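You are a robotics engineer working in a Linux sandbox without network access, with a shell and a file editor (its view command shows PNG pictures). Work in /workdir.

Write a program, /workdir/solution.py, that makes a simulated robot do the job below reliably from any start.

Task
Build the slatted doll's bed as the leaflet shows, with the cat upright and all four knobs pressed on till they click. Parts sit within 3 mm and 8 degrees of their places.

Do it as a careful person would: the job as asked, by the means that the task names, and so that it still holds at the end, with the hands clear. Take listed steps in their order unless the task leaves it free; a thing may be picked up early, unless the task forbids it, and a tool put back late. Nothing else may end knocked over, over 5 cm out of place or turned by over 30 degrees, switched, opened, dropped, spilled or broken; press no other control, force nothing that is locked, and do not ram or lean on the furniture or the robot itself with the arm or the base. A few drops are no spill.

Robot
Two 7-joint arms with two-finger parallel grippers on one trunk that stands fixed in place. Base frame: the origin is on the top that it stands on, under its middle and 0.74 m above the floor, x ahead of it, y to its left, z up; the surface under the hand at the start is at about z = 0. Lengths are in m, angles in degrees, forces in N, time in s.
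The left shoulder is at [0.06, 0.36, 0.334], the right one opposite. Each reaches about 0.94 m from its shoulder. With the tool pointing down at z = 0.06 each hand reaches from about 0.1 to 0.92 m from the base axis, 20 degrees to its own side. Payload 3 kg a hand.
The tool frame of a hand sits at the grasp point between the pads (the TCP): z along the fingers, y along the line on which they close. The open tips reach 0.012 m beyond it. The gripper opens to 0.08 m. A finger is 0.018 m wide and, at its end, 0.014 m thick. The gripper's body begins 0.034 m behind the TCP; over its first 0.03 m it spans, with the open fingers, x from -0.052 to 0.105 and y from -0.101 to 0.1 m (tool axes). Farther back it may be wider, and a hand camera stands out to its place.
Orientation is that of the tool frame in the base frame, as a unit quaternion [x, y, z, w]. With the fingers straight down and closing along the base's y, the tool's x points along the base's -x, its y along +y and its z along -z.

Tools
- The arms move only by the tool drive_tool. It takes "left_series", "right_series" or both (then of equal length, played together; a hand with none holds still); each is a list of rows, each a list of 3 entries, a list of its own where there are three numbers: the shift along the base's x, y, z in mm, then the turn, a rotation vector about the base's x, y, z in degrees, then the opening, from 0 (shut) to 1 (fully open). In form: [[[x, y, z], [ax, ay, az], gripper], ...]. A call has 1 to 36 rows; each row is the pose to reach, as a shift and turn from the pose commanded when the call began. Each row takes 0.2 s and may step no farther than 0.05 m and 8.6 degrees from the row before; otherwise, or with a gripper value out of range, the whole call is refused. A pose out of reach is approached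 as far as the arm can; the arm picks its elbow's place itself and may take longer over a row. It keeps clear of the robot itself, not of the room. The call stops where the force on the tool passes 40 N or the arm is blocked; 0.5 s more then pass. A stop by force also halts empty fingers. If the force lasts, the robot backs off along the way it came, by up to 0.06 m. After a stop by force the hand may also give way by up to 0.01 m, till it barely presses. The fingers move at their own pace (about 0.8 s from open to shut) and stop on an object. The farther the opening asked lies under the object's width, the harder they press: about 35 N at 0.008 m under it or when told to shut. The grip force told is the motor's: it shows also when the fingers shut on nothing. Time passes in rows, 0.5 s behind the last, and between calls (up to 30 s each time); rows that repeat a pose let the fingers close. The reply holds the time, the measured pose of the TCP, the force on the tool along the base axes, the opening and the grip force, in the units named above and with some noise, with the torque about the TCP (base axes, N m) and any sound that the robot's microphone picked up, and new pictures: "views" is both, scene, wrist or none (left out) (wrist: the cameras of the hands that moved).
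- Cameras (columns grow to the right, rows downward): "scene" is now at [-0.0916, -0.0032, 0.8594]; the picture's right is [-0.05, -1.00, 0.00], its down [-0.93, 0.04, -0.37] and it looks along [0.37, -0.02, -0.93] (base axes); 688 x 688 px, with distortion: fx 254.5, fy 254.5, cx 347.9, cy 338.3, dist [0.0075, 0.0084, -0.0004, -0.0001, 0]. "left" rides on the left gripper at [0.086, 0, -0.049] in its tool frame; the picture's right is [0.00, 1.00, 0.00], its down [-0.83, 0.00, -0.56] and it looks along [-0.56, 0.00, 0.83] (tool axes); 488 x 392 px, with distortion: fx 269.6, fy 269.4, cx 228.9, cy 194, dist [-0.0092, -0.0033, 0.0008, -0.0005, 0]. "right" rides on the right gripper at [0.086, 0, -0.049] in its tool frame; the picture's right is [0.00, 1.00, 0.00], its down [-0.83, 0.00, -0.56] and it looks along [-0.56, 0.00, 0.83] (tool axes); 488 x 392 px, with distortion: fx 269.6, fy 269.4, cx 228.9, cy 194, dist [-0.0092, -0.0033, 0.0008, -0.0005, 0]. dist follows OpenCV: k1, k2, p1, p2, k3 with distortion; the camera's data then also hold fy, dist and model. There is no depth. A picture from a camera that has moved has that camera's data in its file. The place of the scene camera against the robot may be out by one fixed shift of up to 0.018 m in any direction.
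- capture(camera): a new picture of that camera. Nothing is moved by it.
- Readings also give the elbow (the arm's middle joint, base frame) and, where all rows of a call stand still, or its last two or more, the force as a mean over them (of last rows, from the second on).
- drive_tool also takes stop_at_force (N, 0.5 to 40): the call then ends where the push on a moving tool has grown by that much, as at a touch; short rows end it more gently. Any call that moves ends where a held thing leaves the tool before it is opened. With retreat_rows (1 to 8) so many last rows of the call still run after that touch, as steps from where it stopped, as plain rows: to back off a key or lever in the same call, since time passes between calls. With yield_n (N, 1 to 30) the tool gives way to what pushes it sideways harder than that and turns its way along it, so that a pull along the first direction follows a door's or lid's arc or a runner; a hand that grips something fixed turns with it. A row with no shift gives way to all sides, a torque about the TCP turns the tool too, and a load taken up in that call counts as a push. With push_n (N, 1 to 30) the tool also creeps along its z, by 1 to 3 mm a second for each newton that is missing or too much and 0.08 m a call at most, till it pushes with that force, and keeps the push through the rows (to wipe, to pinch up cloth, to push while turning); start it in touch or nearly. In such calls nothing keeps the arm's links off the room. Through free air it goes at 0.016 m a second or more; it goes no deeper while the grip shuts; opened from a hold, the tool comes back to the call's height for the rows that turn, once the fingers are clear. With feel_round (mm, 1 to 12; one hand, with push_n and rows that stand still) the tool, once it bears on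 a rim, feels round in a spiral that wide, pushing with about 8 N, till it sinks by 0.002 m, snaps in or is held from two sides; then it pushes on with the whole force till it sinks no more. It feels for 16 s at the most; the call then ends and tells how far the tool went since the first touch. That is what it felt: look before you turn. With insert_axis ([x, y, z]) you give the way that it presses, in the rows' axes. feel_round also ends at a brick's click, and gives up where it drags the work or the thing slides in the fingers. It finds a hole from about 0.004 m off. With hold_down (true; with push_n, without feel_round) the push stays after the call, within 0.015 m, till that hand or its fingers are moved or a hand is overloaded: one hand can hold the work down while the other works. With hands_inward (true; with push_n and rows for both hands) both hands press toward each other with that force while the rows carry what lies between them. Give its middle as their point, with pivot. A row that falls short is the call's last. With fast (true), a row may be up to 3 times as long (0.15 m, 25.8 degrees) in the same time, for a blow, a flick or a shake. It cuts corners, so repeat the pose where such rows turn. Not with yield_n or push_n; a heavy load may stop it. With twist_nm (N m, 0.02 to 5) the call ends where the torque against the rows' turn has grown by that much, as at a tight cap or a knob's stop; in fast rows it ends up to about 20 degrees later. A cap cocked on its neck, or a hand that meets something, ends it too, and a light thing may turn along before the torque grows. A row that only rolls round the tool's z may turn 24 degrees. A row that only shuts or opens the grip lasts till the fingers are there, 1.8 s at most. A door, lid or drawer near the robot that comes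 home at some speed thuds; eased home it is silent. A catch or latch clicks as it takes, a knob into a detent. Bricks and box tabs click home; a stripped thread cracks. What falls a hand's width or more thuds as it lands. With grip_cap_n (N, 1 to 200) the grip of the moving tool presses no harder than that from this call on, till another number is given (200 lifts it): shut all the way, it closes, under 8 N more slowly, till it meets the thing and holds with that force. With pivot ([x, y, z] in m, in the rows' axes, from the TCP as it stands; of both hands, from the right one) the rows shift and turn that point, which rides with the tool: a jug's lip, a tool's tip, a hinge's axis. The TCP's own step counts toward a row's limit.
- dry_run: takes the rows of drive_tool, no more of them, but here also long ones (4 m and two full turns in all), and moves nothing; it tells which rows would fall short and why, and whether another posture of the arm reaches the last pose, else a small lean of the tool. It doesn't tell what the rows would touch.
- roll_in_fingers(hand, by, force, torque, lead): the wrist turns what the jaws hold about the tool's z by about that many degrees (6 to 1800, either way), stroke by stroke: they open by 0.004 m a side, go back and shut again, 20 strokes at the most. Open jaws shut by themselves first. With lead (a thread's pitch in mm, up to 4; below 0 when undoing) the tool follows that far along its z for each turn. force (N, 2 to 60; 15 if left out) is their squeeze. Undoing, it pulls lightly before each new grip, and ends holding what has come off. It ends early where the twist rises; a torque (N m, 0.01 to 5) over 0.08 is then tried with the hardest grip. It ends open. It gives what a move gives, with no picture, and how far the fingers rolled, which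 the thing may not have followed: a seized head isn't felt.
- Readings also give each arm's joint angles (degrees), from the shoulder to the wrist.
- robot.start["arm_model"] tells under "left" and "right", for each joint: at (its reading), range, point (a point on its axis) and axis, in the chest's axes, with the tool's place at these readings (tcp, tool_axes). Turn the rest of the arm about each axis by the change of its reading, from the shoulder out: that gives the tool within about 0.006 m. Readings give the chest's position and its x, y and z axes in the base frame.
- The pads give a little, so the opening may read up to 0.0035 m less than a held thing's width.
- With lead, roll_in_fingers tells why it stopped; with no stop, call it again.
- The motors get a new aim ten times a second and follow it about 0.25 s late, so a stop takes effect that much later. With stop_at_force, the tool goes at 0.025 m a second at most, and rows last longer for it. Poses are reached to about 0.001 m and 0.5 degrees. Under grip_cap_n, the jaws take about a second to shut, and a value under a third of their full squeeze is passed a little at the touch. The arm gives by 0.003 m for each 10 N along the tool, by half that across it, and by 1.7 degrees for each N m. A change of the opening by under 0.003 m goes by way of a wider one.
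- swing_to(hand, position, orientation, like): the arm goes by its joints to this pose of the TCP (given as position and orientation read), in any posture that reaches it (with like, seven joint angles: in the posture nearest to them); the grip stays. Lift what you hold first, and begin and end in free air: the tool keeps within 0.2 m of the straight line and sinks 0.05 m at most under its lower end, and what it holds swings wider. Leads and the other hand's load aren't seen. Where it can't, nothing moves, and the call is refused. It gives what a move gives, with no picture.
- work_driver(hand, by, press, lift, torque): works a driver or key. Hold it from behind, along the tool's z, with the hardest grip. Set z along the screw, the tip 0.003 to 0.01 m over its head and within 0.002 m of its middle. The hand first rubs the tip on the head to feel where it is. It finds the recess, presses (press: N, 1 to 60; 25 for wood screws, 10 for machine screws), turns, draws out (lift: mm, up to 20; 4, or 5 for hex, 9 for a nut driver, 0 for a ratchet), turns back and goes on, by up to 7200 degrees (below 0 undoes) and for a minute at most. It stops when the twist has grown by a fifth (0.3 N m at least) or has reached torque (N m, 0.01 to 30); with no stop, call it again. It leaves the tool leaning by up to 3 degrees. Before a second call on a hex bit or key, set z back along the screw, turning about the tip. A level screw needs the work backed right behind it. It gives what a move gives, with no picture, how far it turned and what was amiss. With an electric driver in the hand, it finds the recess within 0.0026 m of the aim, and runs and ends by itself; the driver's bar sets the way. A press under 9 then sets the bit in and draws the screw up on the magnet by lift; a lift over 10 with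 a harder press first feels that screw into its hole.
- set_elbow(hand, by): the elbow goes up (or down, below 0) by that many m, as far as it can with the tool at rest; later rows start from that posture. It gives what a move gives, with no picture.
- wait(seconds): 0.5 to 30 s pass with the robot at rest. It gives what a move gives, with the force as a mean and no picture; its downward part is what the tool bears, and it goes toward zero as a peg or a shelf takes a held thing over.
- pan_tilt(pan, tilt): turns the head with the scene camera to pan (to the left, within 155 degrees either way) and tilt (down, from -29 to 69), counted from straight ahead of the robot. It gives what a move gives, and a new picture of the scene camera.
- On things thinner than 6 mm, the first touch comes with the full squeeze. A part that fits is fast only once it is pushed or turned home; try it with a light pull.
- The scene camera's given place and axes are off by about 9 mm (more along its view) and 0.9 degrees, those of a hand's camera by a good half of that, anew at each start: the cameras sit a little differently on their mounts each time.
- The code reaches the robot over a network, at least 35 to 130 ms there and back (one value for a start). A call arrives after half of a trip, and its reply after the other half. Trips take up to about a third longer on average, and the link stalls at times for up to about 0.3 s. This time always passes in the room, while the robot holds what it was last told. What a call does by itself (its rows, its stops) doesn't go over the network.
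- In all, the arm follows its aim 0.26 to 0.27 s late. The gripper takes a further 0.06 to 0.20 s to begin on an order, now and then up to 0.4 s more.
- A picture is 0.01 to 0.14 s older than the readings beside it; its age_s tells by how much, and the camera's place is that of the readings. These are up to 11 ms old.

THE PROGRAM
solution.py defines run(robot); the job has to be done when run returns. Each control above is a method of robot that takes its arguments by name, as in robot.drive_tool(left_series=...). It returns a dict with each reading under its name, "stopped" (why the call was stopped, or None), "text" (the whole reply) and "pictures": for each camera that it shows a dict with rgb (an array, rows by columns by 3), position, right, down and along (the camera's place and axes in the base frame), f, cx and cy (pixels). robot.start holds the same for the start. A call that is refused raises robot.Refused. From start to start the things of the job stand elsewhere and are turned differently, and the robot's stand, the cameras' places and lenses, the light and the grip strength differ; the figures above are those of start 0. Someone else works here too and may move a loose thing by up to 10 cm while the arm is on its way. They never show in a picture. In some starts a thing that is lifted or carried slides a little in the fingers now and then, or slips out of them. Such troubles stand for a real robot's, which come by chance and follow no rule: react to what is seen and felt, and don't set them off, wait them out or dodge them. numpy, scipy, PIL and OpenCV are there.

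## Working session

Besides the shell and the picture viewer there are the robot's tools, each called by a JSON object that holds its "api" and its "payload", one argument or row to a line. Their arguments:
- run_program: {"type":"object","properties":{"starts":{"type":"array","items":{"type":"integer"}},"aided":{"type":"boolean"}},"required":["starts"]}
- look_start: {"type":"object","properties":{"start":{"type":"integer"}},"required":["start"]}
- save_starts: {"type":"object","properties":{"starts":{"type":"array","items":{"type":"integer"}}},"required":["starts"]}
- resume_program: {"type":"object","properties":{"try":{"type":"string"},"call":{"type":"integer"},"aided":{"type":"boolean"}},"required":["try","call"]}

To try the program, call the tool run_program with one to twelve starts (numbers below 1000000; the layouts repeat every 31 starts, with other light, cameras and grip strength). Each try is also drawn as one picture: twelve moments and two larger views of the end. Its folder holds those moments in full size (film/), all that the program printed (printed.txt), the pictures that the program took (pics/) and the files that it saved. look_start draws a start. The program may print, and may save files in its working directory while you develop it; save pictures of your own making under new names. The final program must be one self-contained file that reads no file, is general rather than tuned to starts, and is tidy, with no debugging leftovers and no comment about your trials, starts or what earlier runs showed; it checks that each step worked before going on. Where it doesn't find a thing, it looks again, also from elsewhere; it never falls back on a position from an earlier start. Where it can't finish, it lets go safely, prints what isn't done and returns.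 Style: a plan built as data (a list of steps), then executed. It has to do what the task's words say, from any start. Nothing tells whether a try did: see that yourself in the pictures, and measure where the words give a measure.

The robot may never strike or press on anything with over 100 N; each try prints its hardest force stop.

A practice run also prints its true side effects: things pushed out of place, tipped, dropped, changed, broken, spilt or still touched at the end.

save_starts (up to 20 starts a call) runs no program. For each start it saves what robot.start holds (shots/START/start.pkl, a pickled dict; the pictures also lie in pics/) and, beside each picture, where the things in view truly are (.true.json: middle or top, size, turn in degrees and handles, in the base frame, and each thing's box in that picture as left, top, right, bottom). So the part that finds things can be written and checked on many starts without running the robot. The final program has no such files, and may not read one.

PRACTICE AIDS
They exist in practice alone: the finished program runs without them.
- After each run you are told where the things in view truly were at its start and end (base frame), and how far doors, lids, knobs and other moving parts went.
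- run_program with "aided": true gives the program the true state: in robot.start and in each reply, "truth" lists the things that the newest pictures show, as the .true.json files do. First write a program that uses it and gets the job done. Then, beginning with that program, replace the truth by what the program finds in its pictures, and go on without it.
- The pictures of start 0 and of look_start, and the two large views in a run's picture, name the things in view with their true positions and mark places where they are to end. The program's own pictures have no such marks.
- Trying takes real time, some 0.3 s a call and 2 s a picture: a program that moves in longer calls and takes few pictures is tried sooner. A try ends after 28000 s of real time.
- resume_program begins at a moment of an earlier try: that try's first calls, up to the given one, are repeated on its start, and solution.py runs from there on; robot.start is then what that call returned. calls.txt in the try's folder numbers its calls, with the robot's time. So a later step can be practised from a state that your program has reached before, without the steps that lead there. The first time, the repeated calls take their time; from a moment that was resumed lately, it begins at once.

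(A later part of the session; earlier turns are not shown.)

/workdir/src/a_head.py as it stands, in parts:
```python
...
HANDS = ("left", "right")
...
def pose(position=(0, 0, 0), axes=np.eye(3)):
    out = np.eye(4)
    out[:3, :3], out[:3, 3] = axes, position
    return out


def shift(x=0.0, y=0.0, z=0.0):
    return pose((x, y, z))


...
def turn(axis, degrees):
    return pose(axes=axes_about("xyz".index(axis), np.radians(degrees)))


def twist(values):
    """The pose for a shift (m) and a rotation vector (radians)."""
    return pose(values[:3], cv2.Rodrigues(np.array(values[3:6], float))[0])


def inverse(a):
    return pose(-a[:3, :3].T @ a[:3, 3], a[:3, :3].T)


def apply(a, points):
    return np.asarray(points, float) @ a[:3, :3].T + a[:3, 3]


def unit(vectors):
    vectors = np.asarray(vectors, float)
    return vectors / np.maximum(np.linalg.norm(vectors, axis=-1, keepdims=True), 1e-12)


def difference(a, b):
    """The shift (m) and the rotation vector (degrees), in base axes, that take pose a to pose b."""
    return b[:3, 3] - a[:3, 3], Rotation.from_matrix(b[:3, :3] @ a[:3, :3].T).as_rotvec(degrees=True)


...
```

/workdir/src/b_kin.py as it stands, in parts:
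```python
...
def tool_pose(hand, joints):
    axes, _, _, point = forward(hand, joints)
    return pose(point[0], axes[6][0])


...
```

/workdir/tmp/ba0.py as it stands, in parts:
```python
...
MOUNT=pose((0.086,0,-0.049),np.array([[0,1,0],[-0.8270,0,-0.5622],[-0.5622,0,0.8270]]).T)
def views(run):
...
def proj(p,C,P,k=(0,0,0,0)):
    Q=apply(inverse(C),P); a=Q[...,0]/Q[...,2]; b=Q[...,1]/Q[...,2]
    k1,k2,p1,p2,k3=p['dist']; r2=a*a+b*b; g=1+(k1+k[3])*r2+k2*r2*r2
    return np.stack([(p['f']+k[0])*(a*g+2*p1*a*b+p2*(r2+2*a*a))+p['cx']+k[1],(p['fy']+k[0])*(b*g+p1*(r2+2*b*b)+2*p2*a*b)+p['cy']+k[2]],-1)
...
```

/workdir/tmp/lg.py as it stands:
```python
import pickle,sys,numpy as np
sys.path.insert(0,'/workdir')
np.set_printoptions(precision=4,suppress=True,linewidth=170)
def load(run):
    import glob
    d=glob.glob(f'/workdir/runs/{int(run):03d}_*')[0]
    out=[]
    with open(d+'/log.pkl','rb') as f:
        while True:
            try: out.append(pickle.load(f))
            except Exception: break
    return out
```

View /workdir/tmp/a.png

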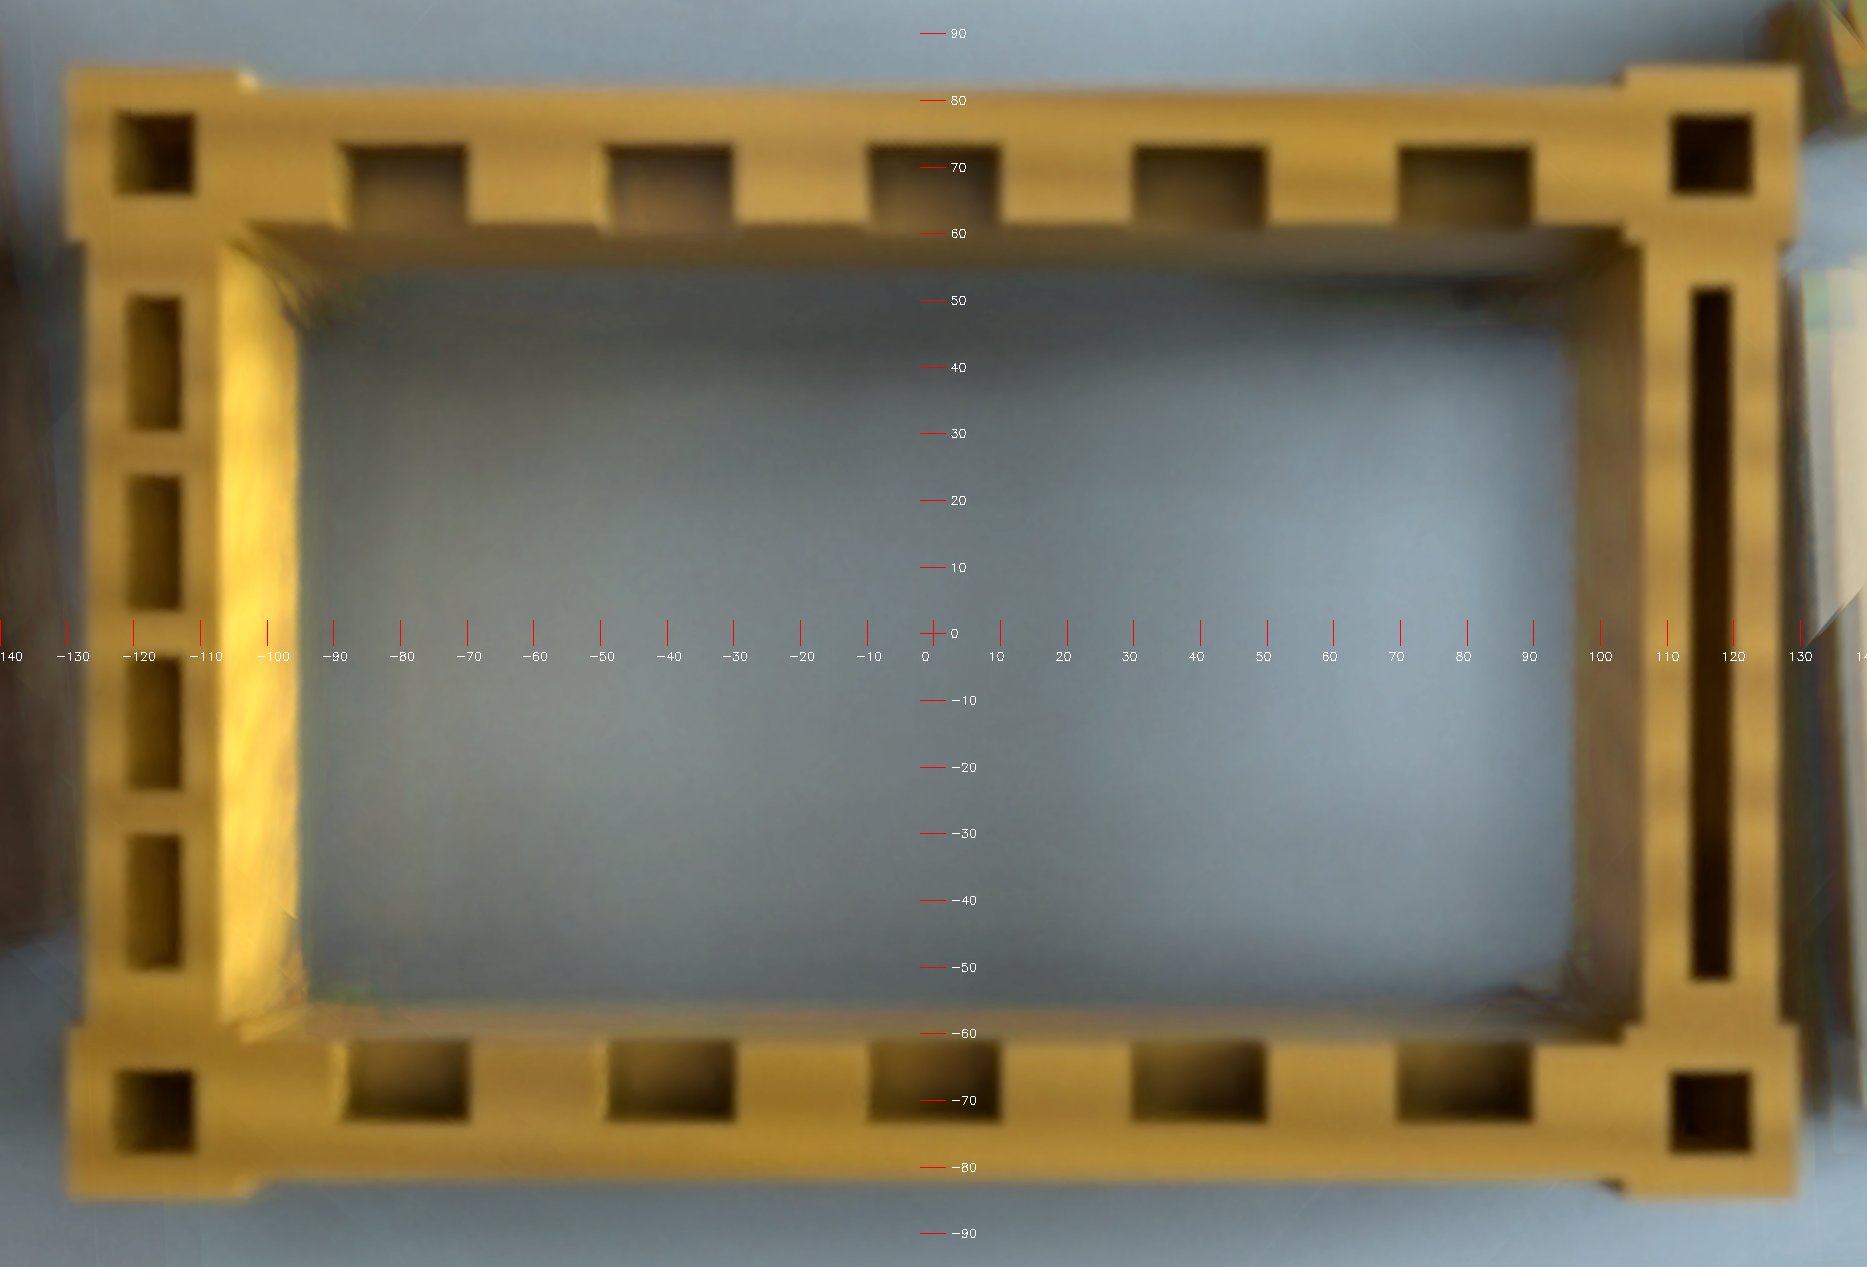

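```bash
cd /workdir; cat > tmp/ba1.py <<'E'
import sys; sys.path.insert(0,'tmp')
from ba0 import *
names='lx ly leg mort rail notch ny pitch sp sw st gw gl'.split()
g0=np.array([117,72,13,6.25,10,10.35,73.7,40,26.8,10.3,4.3,3.25,52.3])
def segs(g):
    lx,ly,leg,mort,rail,notch,ny,pitch,sp,sw,st,gw,gl=g
    S=[]
    def rectg(cx,cy,a,b):
        c=[(cx-a,cy-b),(cx+a,cy-b),(cx+a,cy+b),(cx-a,cy+b)]
        for i in range(4): S.append((c[i],c[(i+1)%4]))
    for sx in (-1,1):
        for sy in (-1,1):
            rectg(sx*lx,sy*ly,mort,mort)
            S.append(((sx*(lx+leg),sy*(ly-leg)),(sx*(lx+leg),sy*(ly+leg))))
            S.append(((sx*(lx-leg),sy*(ly+leg)),(sx*(lx+leg),sy*(ly+leg))))
    for s in (-1,1):
        S.append(((-(lx-leg),s*(ly+rail)),(lx-leg,s*(ly+rail))))
        S.append(((s*(lx+rail),-(ly-leg)),(s*(lx+rail),ly-leg)))
        S.append(((s*(lx-rail),-(ly-leg)),(s*(lx-rail),ly-leg)))
        for k in range(-2,3):
            c=k*pitch
            S.append(((c-notch,s*(ly-rail)),(c-notch,s*ny)));S.append(((c+notch,s*(ly-rail)),(c+notch,s*ny)));S.append(((c-notch,s*ny),(c+notch,s*ny)))
            if k<2: S.append(((c+notch,s*(ly-rail)),(c+pitch-notch,s*(ly-rail))))
    for k in (-1.5,-.5,.5,1.5): rectg(-lx,k*sp,st,sw)
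    rectg(lx,0,gw,gl)
    return np.array(S)*1e-3
S0=segs(g0); Ls=np.linalg.norm(S0[:,1]-S0[:,0],axis=1)
idx=[];fr=[]
for i,l in enumerate(Ls):
    n=max(1,int((l-0.004)/0.003)+1)
    for t in (np.linspace(0.002/l,1-0.002/l,n) if n>1 else [0.5]): idx.append(i);fr.append(t)
idx=np.array(idx);fr=np.array(fr)[:,None]
def pts(g):
    S=segs(g)[idx]; P=S[:,0]*(1-fr)+S[:,1]*fr
    return np.c_[P,np.full(len(P),0.05)],np.c_[unit(S[:,1]-S[:,0]),np.zeros(len(P))]
GAM=float(sys.argv[2]) if len(sys.argv)>2 else 1.0
def measure(v,C,P,Tn,R,k=(0,0,0,0)):
    uv=proj(v['p'],C,P,k); t=unit(proj(v['p'],C,P+Tn*1e-4,k)-uv); n=np.c_[-t[:,1],t[:,0]]
    s=np.arange(-R-0.5,R+0.51,0.25)
    im=v.setdefault('im',(v['p']['rgb']/255.).astype('f4')**GAM)
    prof=0
    for a in (-1,0,1):
        q=(uv[:,None]+s[None,:,None]*n[:,None]+a*t[:,None]).astype('f4')
        prof=prof+cv2.remap(im,q[...,0],q[...,1],cv2.INTER_CUBIC)/3
    G=np.linalg.norm(prof[:,4:]-prof[:,:-4],axis=2); s=s[2:-2]
    j=G.argmax(1); jj=np.clip(j,2,len(s)-3); r=np.arange(len(j))
    a,b,c=G[r,jj-2],G[r,jj],G[r,jj+2]
    off=s[jj]+0.5*0.5*(a-c)/np.minimum(a-2*b+c,-1e-6)
    ok=(j==jj)&(b>0.04**GAM*1.0)&(uv[:,0]>3)&(uv[:,0]<484)&(uv[:,1]>3)&(uv[:,1]<388)&~((uv[:,1]>275)&((uv[:,0]<135)|(uv[:,0]>315)))
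    return ok,uv+off[:,None]*n,n
def solve(V,x,mode,free_k=False,free_g=True,verbose=True):
    base=[v['C'] if mode=='cam' else (v['A']@MOUNT if mode=='tool' else pose(v['A'][:3,3],(v['C']@inverse(MOUNT))[:3,:3])@MOUNT if mode=='mix' else tool_pose(v['h'],v['q'])@MOUNT) for v in V]
    def parts(x):
        F=shift(x[12],x[13],0)@turn('z',x[14]); D={'left':twist(x[:6]),'right':twist(x[6:12])}
        P,Tn=pts(x[15:28] if free_g else g0); return apply(F,P),Tn@F[:3,:3].T,[b@D[v['h']] for b,v in zip(base,V)],(x[28:32] if free_k else np.zeros(4))
    for R in (2.5,2,1.5):
        P,Tn,Cs,k=parts(x); M=[measure(v,C,P,Tn,R,k) for v,C in zip(V,Cs)]
        def res(x):
            P,Tn,Cs,k=parts(x)
            return np.concatenate([((proj(v['p'],C,P[ok],k)-uv[ok])*n[ok]).sum(1) for v,C,(ok,uv,n) in zip(V,Cs,M)])
        o=least_squares(res,x,loss='cauchy',f_scale=0.25,x_scale='jac',max_nfev=12); x=o.x
    print(mode,'median res',np.median(np.abs(o.fun)),len(o.fun)); print('L',x[:6]*1000,'R',x[6:12]*1000,'F',x[12:15]*[1000,1000,1],'k',x[28:32]); 
    if free_g: print({a:round(float(b),2) for a,b in zip(names,x[15:28])})
    P,Tn,Cs,k=parts(x); E=[]
    for v,C,(ok,uv,n) in zip(V,Cs,M):
        def r1(d):
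            return ((proj(v['p'],C,apply(shift(0.315,0.071,0)@twist([d[0],d[1],d[2],0,0,d[3]])@shift(-0.315,-0.071,0),P[ok]),k)-uv[ok])*n[ok]).sum(1)
        o=least_squares(r1,np.zeros(4),loss='cauchy',f_scale=0.25,x_scale=1e-3); E.append(o.x*[1000,1000,1000,57.3])
        if verbose: print(v['h'],E[-1].round(2),np.median(np.abs(o.fun)).round(3))
    print('per view rms',np.sqrt((np.array(E)**2).mean(0)))
    return x
if __name__=='__main__':
    V=views(5)[2:24]
    x=np.r_[np.load('tmp/x0.npy')[:15],g0,0,0,0,0]
    if sys.argv[1]=='a':
        x=solve(V,x,'cam'); solve(V,x,'cam',True,verbose=False)
        for m in ('tool','mix','fk'): solve(V,x,m,verbose=False)
    else: solve(V,x,'cam',verbose=False)
E
python3 tmp/ba1.py a; python3 tmp/ba1.py b 2.2
```

```text
cam median res 0.2264295359602342 13705
L [ 0.5938 -1.2131 -4.1804  5.6548  5.253   6.5966] R [ 2.4412  2.3908 -2.1613  8.7682  5.9277  1.7564] F [315.3633  71.3757 -93.3924] k [1.8845e+09 1.5053e+08 1.3095e+08 1.0743e+08]
{'lx': 117.11, 'ly': 71.91, 'leg': 13.02, 'mort': 6.11, 'rail': 10.09, 'notch': 10.3, 'ny': 73.53, 'pitch': 40.01, 'sp': 27.03, 'sw': 10.22, 'st': 4.2, 'gw': 3.1, 'gl': 52.03}
left [ 0.12 -0.    0.2   0.02] 0.103
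left [ 0.08 -0.04 -0.06  0.02] 0.08
left [0.4  0.17 0.02 0.  ] 0.12
left [ 0.39  0.13 -0.09  0.02] 0.103
left [ 0.49  0.18 -0.66  0.  ] 0.121
left [ 0.69 -0.06  0.11  0.03] 0.106
left [-0.01  0.   -0.21 -0.02] 0.107
left [ 0.49 -0.    0.12  0.01] 0.093
left [ 0.44 -0.11  0.09 -0.  ] 0.134
left [0.27 0.01 0.01 0.04] 0.116
left [ 0.25 -0.07  0.08  0.04] 0.09
right [-0.11 -0.07 -0.2  -0.  ] 0.153
right [-0.27  0.13 -0.1  -0.01] 0.138
right [-0.26  0.17 -0.07 -0.03] 0.117
right [-0.61  0.02  0.08 -0.01] 0.133
right [-0.44 -0.12  0.3  -0.01] 0.14
right [-0.09  0.23  0.03 -0.03] 0.128
right [-0.18 -0.12  0.01  0.  ] 0.148
right [-0.29 -0.23 -0.31 -0.  ] 0.161
right [-0.33 -0.43 -0.43 -0.05] 0.164
right [-0.07 -0.38  0.05 -0.04] 0.166
right [-0.33 -0.1  -0.1   0.  ] 0.148
per view rms [0.3484 0.1685 0.2144 0.0231]
cam median res nan 0
L [ 0.5938 -1.2131 -4.1804  5.6548  5.253   6.5966] R [ 2.4412  2.3908 -2.1613  8.7682  5.9277  1.7564] F [315.3633  71.3757 -93.3924] k [1.8845e+09 1.5053e+08 1.3095e+08 1.0743e+08]
{'lx': 117.11, 'ly': 71.91, 'leg': 13.02, 'mort': 6.11, 'rail': 10.09, 'notch': 10.3, 'ny': 73.53, 'pitch': 40.01, 'sp': 27.03, 'sw': 10.22, 'st': 4.2, 'gw': 3.1, 'gl': 52.03}
per view rms [0. 0. 0. 0.]
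tool median res 0.29711078852414946 12943
L [ 0.5938 -1.2131 -4.1804  5.6548  5.253   6.5966] R [ 2.4412  2.3908 -2.1613  8.7682  5.9277  1.7564] F [315.3633  71.3757 -93.3924] k [1.8845e+09 1.5053e+08 1.3095e+08 1.0743e+08]
{'lx': 117.11, 'ly': 71.91, 'leg': 13.02, 'mort': 6.11, 'rail': 10.09, 'notch': 10.3, 'ny': 73.53, 'pitch': 40.01, 'sp': 27.03, 'sw': 10.22, 'st': 4.2, 'gw': 3.1, 'gl': 52.03}
per view rms [0.2695 0.4498 0.6562 0.0369]
mix median res 0.27838071063160275 13622
L [ 0.5938 -1.2131 -4.1804  5.6548  5.253   6.5966] R [ 2.4412  2.3908 -2.1613  8.7682  5.9277  1.7564] F [315.3633  71.3757 -93.3924] k [1.8845e+09 1.5053e+08 1.3095e+08 1.0743e+08]
{'lx': 117.11, 'ly': 71.91, 'leg': 13.02, 'mort': 6.11, 'rail': 10.09, 'notch': 10.3, 'ny': 73.53, 'pitch': 40.01, 'sp': 27.03, 'sw': 10.22, 'st': 4.2, 'gw': 3.1, 'gl': 52.03}
per view rms [0.1833 0.2411 0.6505 0.0233]
fk median res 0.38597401976585377 12361
L [ 0.5938 -1.2131 -4.1804  5.6548  5.253   6.5966] R [ 2.4412  2.3908 -2.1613  8.7682  5.9277  1.7564] F [315.3633  71.3757 -93.3924] k [1.8845e+09 1.5053e+08 1.3095e+08 1.0743e+08]
{'lx': 117.11, 'ly': 71.91, 'leg': 13.02, 'mort': 6.11, 'rail': 10.09, 'notch': 10.3, 'ny': 73.53, 'pitch': 40.01, 'sp': 27.03, 'sw': 10.22, 'st': 4.2, 'gw': 3.1, 'gl': 52.03}
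per view rms [0.4541 0.5091 0.7237 0.0443]
cam median res 0.20775094969986296 13969
L [ 0.4651 -1.5538 -4.1431  4.5895  5.3342  6.9651] R [ 2.5887  2.3809 -2.1065  8.8496  5.3687  1.6787] F [315.4037  71.2698 -93.4203] k [5.2973e+09 4.2146e+10 4.2920e+10 4.1794e+10]
{'lx': 117.0, 'ly': 72.02, 'leg': 13.06, 'mort': 6.45, 'rail': 10.0, 'notch': 10.52, 'ny': 73.88, 'pitch': 40.0, 'sp': 27.05, 'sw': 10.44, 'st': 4.4, 'gw': 3.46, 'gl': 52.5}
per view rms [0.3429 0.1857 0.188  0.0201]
numpy/_core/fromnumeric.py:3860: RuntimeWarning: Mean of empty slice.
  return _methods._mean(a, axis=axis, dtype=dtype,
numpy/_core/_methods.py:144: RuntimeWarning: invalid value encountered in scalar divide
  ret = ret.dtype.type(ret / rcount)
```

```bash
cd /workdir; python3 - <<'E'
import re
s=open('tmp/ba1.py').read()
s=s.replace("return np.concatenate([((proj(v['p'],C,P[ok],k)-uv[ok])*n[ok]).sum(1) for v,C,(ok,uv,n) in zip(V,Cs,M)])","return np.concatenate([((proj(v['p'],C,P[ok],k)-uv[ok])*n[ok]).sum(1) for v,C,(ok,uv,n) in zip(V,Cs,M)]+[(x-xi)*1e-2])")
s=s.replace("    for R in (2.5,2,1.5):","    xi=x.copy()\n    for R in (2.5,2,1.5):")
s=s.replace("g0=np.array([117,72,13,6.25,10,10.35,73.7,40,26.8,10.3,4.3,3.25,52.3])","g0=np.array([117,72,13,6.5,10,10.5,74,40,27,10.5,4.5,3.5,52.5])")
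s=s[:s.index("if __name__")]+'''
if __name__=='__main__':
    V=views(5)[2:24]
    x=np.r_[np.load('tmp/x0.npy')[:15],g0,0,0,0,0]
    for VV in (V[:11],V[11:]):
        for m in ('cam','tool','mix'): solve(VV,x,m,free_g=False,verbose=m=='cam')
        solve(VV,x,'cam',True,False,False)
'''
open('tmp/ba1.py','w').write(s)
E
python3 tmp/ba1.py a 2.2
```

```text
cam median res 0.1494937360786783 7123
L [ 0.3843 -0.9884 -4.0221  6.177   6.5368  4.8043] R [ 3.2301  1.8719 -1.6662  7.359   3.5154 -0.5247] F [315.7798  71.3902 -93.273 ] k [0. 0. 0. 0.]
left [-0.11  0.05  0.17  0.01] 0.119
left [-0.13 -0.09 -0.08  0.  ] 0.075
left [ 0.06  0.01  0.02 -0.01] 0.111
left [-0.14 -0.01 -0.01  0.01] 0.087
left [ 0.17  0.11 -0.58 -0.01] 0.128
left [ 0.4  -0.14  0.09  0.01] 0.1
left [-0.15 -0.02 -0.2  -0.02] 0.104
left [ 0.21  0.05  0.04 -0.01] 0.083
left [ 0.01 -0.1   0.09 -0.01] 0.126
left [ 0.    0.07 -0.07  0.01] 0.108
left [0.   0.02 0.04 0.03] 0.115
per view rms [0.1668 0.0763 0.1985 0.0131]
tool median res 0.14833044353141844 7128
L [ 0.39   -1.4434 -3.1274  5.5053  7.4871 -1.6565] R [ 3.2301  1.8719 -1.6662  7.359   3.5154 -0.5247] F [315.2535  70.8033 -92.9077] k [0. 0. 0. 0.]
per view rms [0.1617 0.1156 0.1052 0.0263]
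mix median res 0.12573853626202874 7120
L [ 0.5807 -1.266  -3.126   6.1509  6.2865  2.3679] R [ 3.2301  1.8719 -1.6662  7.359   3.5154 -0.5247] F [315.3628  71.1754 -93.1443] k [0. 0. 0. 0.]
per view rms [0.1105 0.0843 0.1296 0.0193]
cam median res 0.14691559481279187 7124
L [ 0.3157 -1.1272 -3.7489  7.2909  4.7083  6.2037] R [ 3.2301  1.8719 -1.6662  7.359   3.5154 -0.5247] F [315.8017  71.3759 -93.3597] k [-0.1156 -0.5582 -0.4975 -0.001 ]
per view rms [0.1617 0.0812 0.1771 0.0124]
cam median res 0.1355704483012064 6950
L [ 0.4163 -2.3603 -3.716   2.2805  5.7193  5.6757] R [ 2.8571  1.6329 -2.2619  7.1028  4.9684 -1.586 ] F [315.0122  71.1673 -93.2524] k [0. 0. 0. 0.]
right [ 0.02  0.02 -0.17 -0.  ] 0.112
right [ 0.06  0.04 -0.14  0.01] 0.101
right [ 0.14 -0.01 -0.01 -0.01] 0.118
right [-0.05  0.02  0.15  0.01] 0.093
right [-0.04 -0.37  0.28 -0.01] 0.12
right [-0.01  0.16  0.11 -0.02] 0.138
right [-0.04 -0.02 -0.07  0.01] 0.11
right [-0.11  0.03 -0.19  0.  ] 0.095
right [ 0.01 -0.04 -0.32 -0.02] 0.112
right [ 0.1  -0.02  0.17 -0.02] 0.108
right [-0.06 -0.11 -0.11  0.02] 0.096
per view rms [0.0704 0.1272 0.1772 0.0128]
tool median res 0.18007066985872353 6947
L [ 0.4163 -2.3603 -3.716   2.2805  5.7193  5.6757] R [ 3.3039  1.6967 -2.1774  7.1509  2.6255  2.2236] F [315.2668  70.9773 -93.4885] k [0. 0. 0. 0.]
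per view rms [0.2368 0.2283 0.1132 0.0415]
mix median res 0.1215111495406936 6955
L [ 0.4163 -2.3603 -3.716   2.2805  5.7193  5.6757] R [ 3.2819  2.0806 -2.1418  8.8284  3.0129  0.0054] F [315.3118  71.2451 -93.3757] k [0. 0. 0. 0.]
per view rms [0.0609 0.0698 0.1071 0.0158]
cam median res 0.11808108965289166 6955
L [ 0.4163 -2.3603 -3.716   2.2805  5.7193  5.6757] R [ 2.7335  1.4868 -1.6843  9.8406  2.1348  0.5443] F [315.0103  71.1445 -93.389 ] k [-0.4977 -0.8712 -0.9461  0.0007]
per view rms [0.0623 0.1195 0.1759 0.01  ]
```

```bash
cd /workdir; cat > tmp/ba2.py <<'E'
import sys; sys.path.insert(0,'tmp')
from ba0 import *
for h in HANDS:
    V=[v for v in views(5)+views(4) if v['h']==h]
    # C = B @ A @ M  : fit constant base-frame offset B (shift), base-frame rot about tcp, and mount M
    def model(x,v):
        A=v['A'].copy(); A[:3,3]+=x[:3]; A[:3,:3]=Rotation.from_rotvec(x[3:6]).as_matrix()@A[:3,:3]
        return A@MOUNT@twist(x[6:12])
    def res(x): return np.concatenate([np.r_[difference(model(x,v),v['C'])[0]*1000,difference(model(x,v),v['C'])[1]] for v in V])
    o=least_squares(res,np.zeros(12),x_scale=1e-3); print(h,o.x*1000); print(o.fun.reshape(-1,6).std(0))
    for v in V[:13]:
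        d=difference(v['A'],v['C']@inverse(MOUNT)); d2=difference(v['A'],tool_pose(h,v['q'])); print((d[0]*1000).round(2),d[1].round(2),(d2[0]*1000).round(2),d2[1].round(2))
E
python3 tmp/ba2.py
```

```text
Traceback (most recent call last):
  File "/workdir/tmp/ba2.py", line 4, in <module>
    V=[v for v in views(5)+views(4) if v['h']==h]
                           ~~~~~^^^
  File "/workdir/tmp/ba0.py", line 7, in views
    for n,kw,r in load(run):
                  ~~~~^^^^^
  File "/workdir/tmp/lg.py", line 8, in load
    with open(d+'/log.pkl','rb') as f:
         ~~~~^^^^^^^^^^^^^^^^^^^
FileNotFoundError: [Errno 2] No such file or directory: '/workdir/runs/004_start0/log.pkl'
```

```bash
cd /workdir; sed -i 's/views(5)+views(4)/views(5)/' tmp/ba2.py; python3 tmp/ba2.py
```

```text
left [ 0.4256  0.1123 -0.6445  0.8879 -0.1621 -1.3392 -0.0583 -0.0712  0.2789 -0.214   0.7169 -1.3012]
[0.1935 0.1078 0.1522 0.037  0.0437 0.035 ]
[ 0.61  0.2  -0.59] [ 0.07 -0.01  0.02] [0.27 0.03 0.82] [ 0.01 -0.06 -0.01]
[ 0.2   0.1  -0.74] [ 0.06 -0.06 -0.01] [-0.43 -0.55  0.33] [-0.04 -0.08 -0.09]
[ 0.33 -0.06 -1.19] [ 0.12  0.01 -0.  ] [-0.12  0.02 -0.28] [ 0.04  0.05 -0.01]
[ 0.25  0.19 -0.95] [ 0.02 -0.07 -0.02] [-0.11  0.31 -0.18] [-0.08 -0.    0.01]
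[ 0.46  0.19 -1.02] [ 0.11 -0.   -0.  ] [-0.01  0.18 -0.27] [ 0.09  0.04 -0.04]
[ 0.66  0.   -1.09] [ 0.1   0.   -0.03] [-0.27  0.19 -0.47] [ 0.03  0.11 -0.07]
[ 0.79  0.18 -0.91] [0.15 0.03 0.03] [0.06 0.13 0.18] [ 0.08  0.07 -0.02]
[ 0.58  0.14 -1.02] [ 0.04 -0.05 -0.03] [ 0.13 -0.04  0.32] [-0.04 -0.09 -0.11]
[ 0.63  0.3  -0.73] [ 0.1  -0.05 -0.02] [-0.04  0.17 -0.18] [ 0.02  0.02 -0.02]
[ 0.37  0.15 -0.8 ] [0.1  0.04 0.01] [0.45 0.06 0.55] [-0.04 -0.02  0.06]
[ 0.3   0.33 -1.06] [ 0.1  -0.07  0.04] [0.37 0.25 0.24] [ 0.03 -0.09  0.07]
[ 0.4   0.34 -0.84] [ 0.05 -0.09  0.1 ] [-0.15 -0.16 -0.16] [-0.02 -0.08  0.03]
right [-0.2836 -0.2039 -0.1471  0.2034 -0.5214  0.4694 -0.006  -0.0228 -0.0585 -0.3185  0.3966  0.5855]
[0.1429 0.0882 0.1353 0.0456 0.0506 0.0324]
[-0.28 -0.18 -0.16] [ 0.08 -0.03  0.03] [ 0.17 -0.32  0.33] [ 0.01  0.01 -0.06]
[-0.29 -0.18 -0.22] [ 0.05 -0.11  0.03] [ 0.25 -0.11 -0.03] [-0.01 -0.07 -0.02]
[-0.29 -0.08  0.07] [ 0.11  0.   -0.01] [-0.42  0.24  0.14] [-0.01  0.02  0.05]
[-0.18 -0.22 -0.07] [0.04 0.05 0.03] [-0.6  -0.26 -0.23] [-0.09  0.12  0.09]
[-0.37 -0.1   0.02] [ 0.11 -0.05 -0.03] [-0.19  0.2   0.12] [ 0.02 -0.07  0.02]
[-0.33 -0.42  0.15] [0.05 0.09 0.06] [-0.22  0.24  0.37] [-0.01  0.1   0.09]
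[-0.17  0.14  0.07] [ 0.13 -0.09  0.05] [ 0.69 -0.4  -0.3 ] [ 0.03 -0.09 -0.05]
[-0.29 -0.11 -0.07] [0.08 0.03 0.  ] [-0.16  0.48  0.51] [0.03 0.02 0.06]
[-0.43 -0.16 -0.16] [ 0.05 -0.06 -0.04] [-0.07 -0.05  0.49] [-0.02 -0.07 -0.06]
[-0.27  0.07 -0.52] [0.17 0.02 0.03] [-0.18  0.31 -0.12] [0.07 0.06 0.1 ]
[-0.18 -0.1   0.03] [ 0.09 -0.04 -0.03] [-0.33 -0.5  -0.51] [-0.03  0.08 -0.04]
[-0.62 -0.41 -0.19] [ 0.04 -0.09 -0.04] [-0.37 -0.17 -0.21] [-0.07 -0.11 -0.  ]
[-0.22 -0.14 -0.17] [ 0.04  0.01 -0.01] [-0.29  0.22 -0.38] [-0.06  0.08  0.03]
```

```bash
cd /workdir; cat > tmp/ba3.py <<'E'
import sys; sys.path.insert(0,'tmp')
from ba0 import *
def fitq(V,h,verbose=True):
    def model(x,v):
        return tool_pose(h,np.array(v['q'])+x[:7])@inverse(tool_pose(h,v['q']))
    def res(x):
        out=[]
        for v in V:
            d=difference(model(x,v)@v['A']@MOUNT@twist(x[7:13]*1e-3),v['C']); out.append(np.r_[d[0]*1000/0.05,d[1]/0.035])
        return np.r_[np.concatenate(out),x[:7]/0.3,x[7:13]/1]
    o=least_squares(res,np.zeros(13))
    if verbose: print(h,o.x); print(o.fun[:-13].reshape(-1,6).std(0)*[.05,.05,.05,.035,.035,.035])
    return [model(o.x,v) for v in V],o.x
if __name__=='__main__':
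  for h in HANDS:
    V=[v for v in views(5) if v['h']==h]
    fitq(V,h)
E
python3 tmp/ba3.py
```

```text
left [-0.1966  0.0427  0.154  -0.047  -0.0186  0.0056 -0.0124  0.0251 -0.2948  0.8294 -0.125   0.2845  0.2792]
[0.1892 0.1375 0.1675 0.0529 0.0487 0.0382]
right [ 0.0289 -0.0524 -0.0132  0.0702  0.0105 -0.0382 -0.0009 -0.0816 -0.067  -0.0182 -0.2636  0.6352  0.296 ]
[0.1416 0.1208 0.1412 0.0535 0.0565 0.0327]
```

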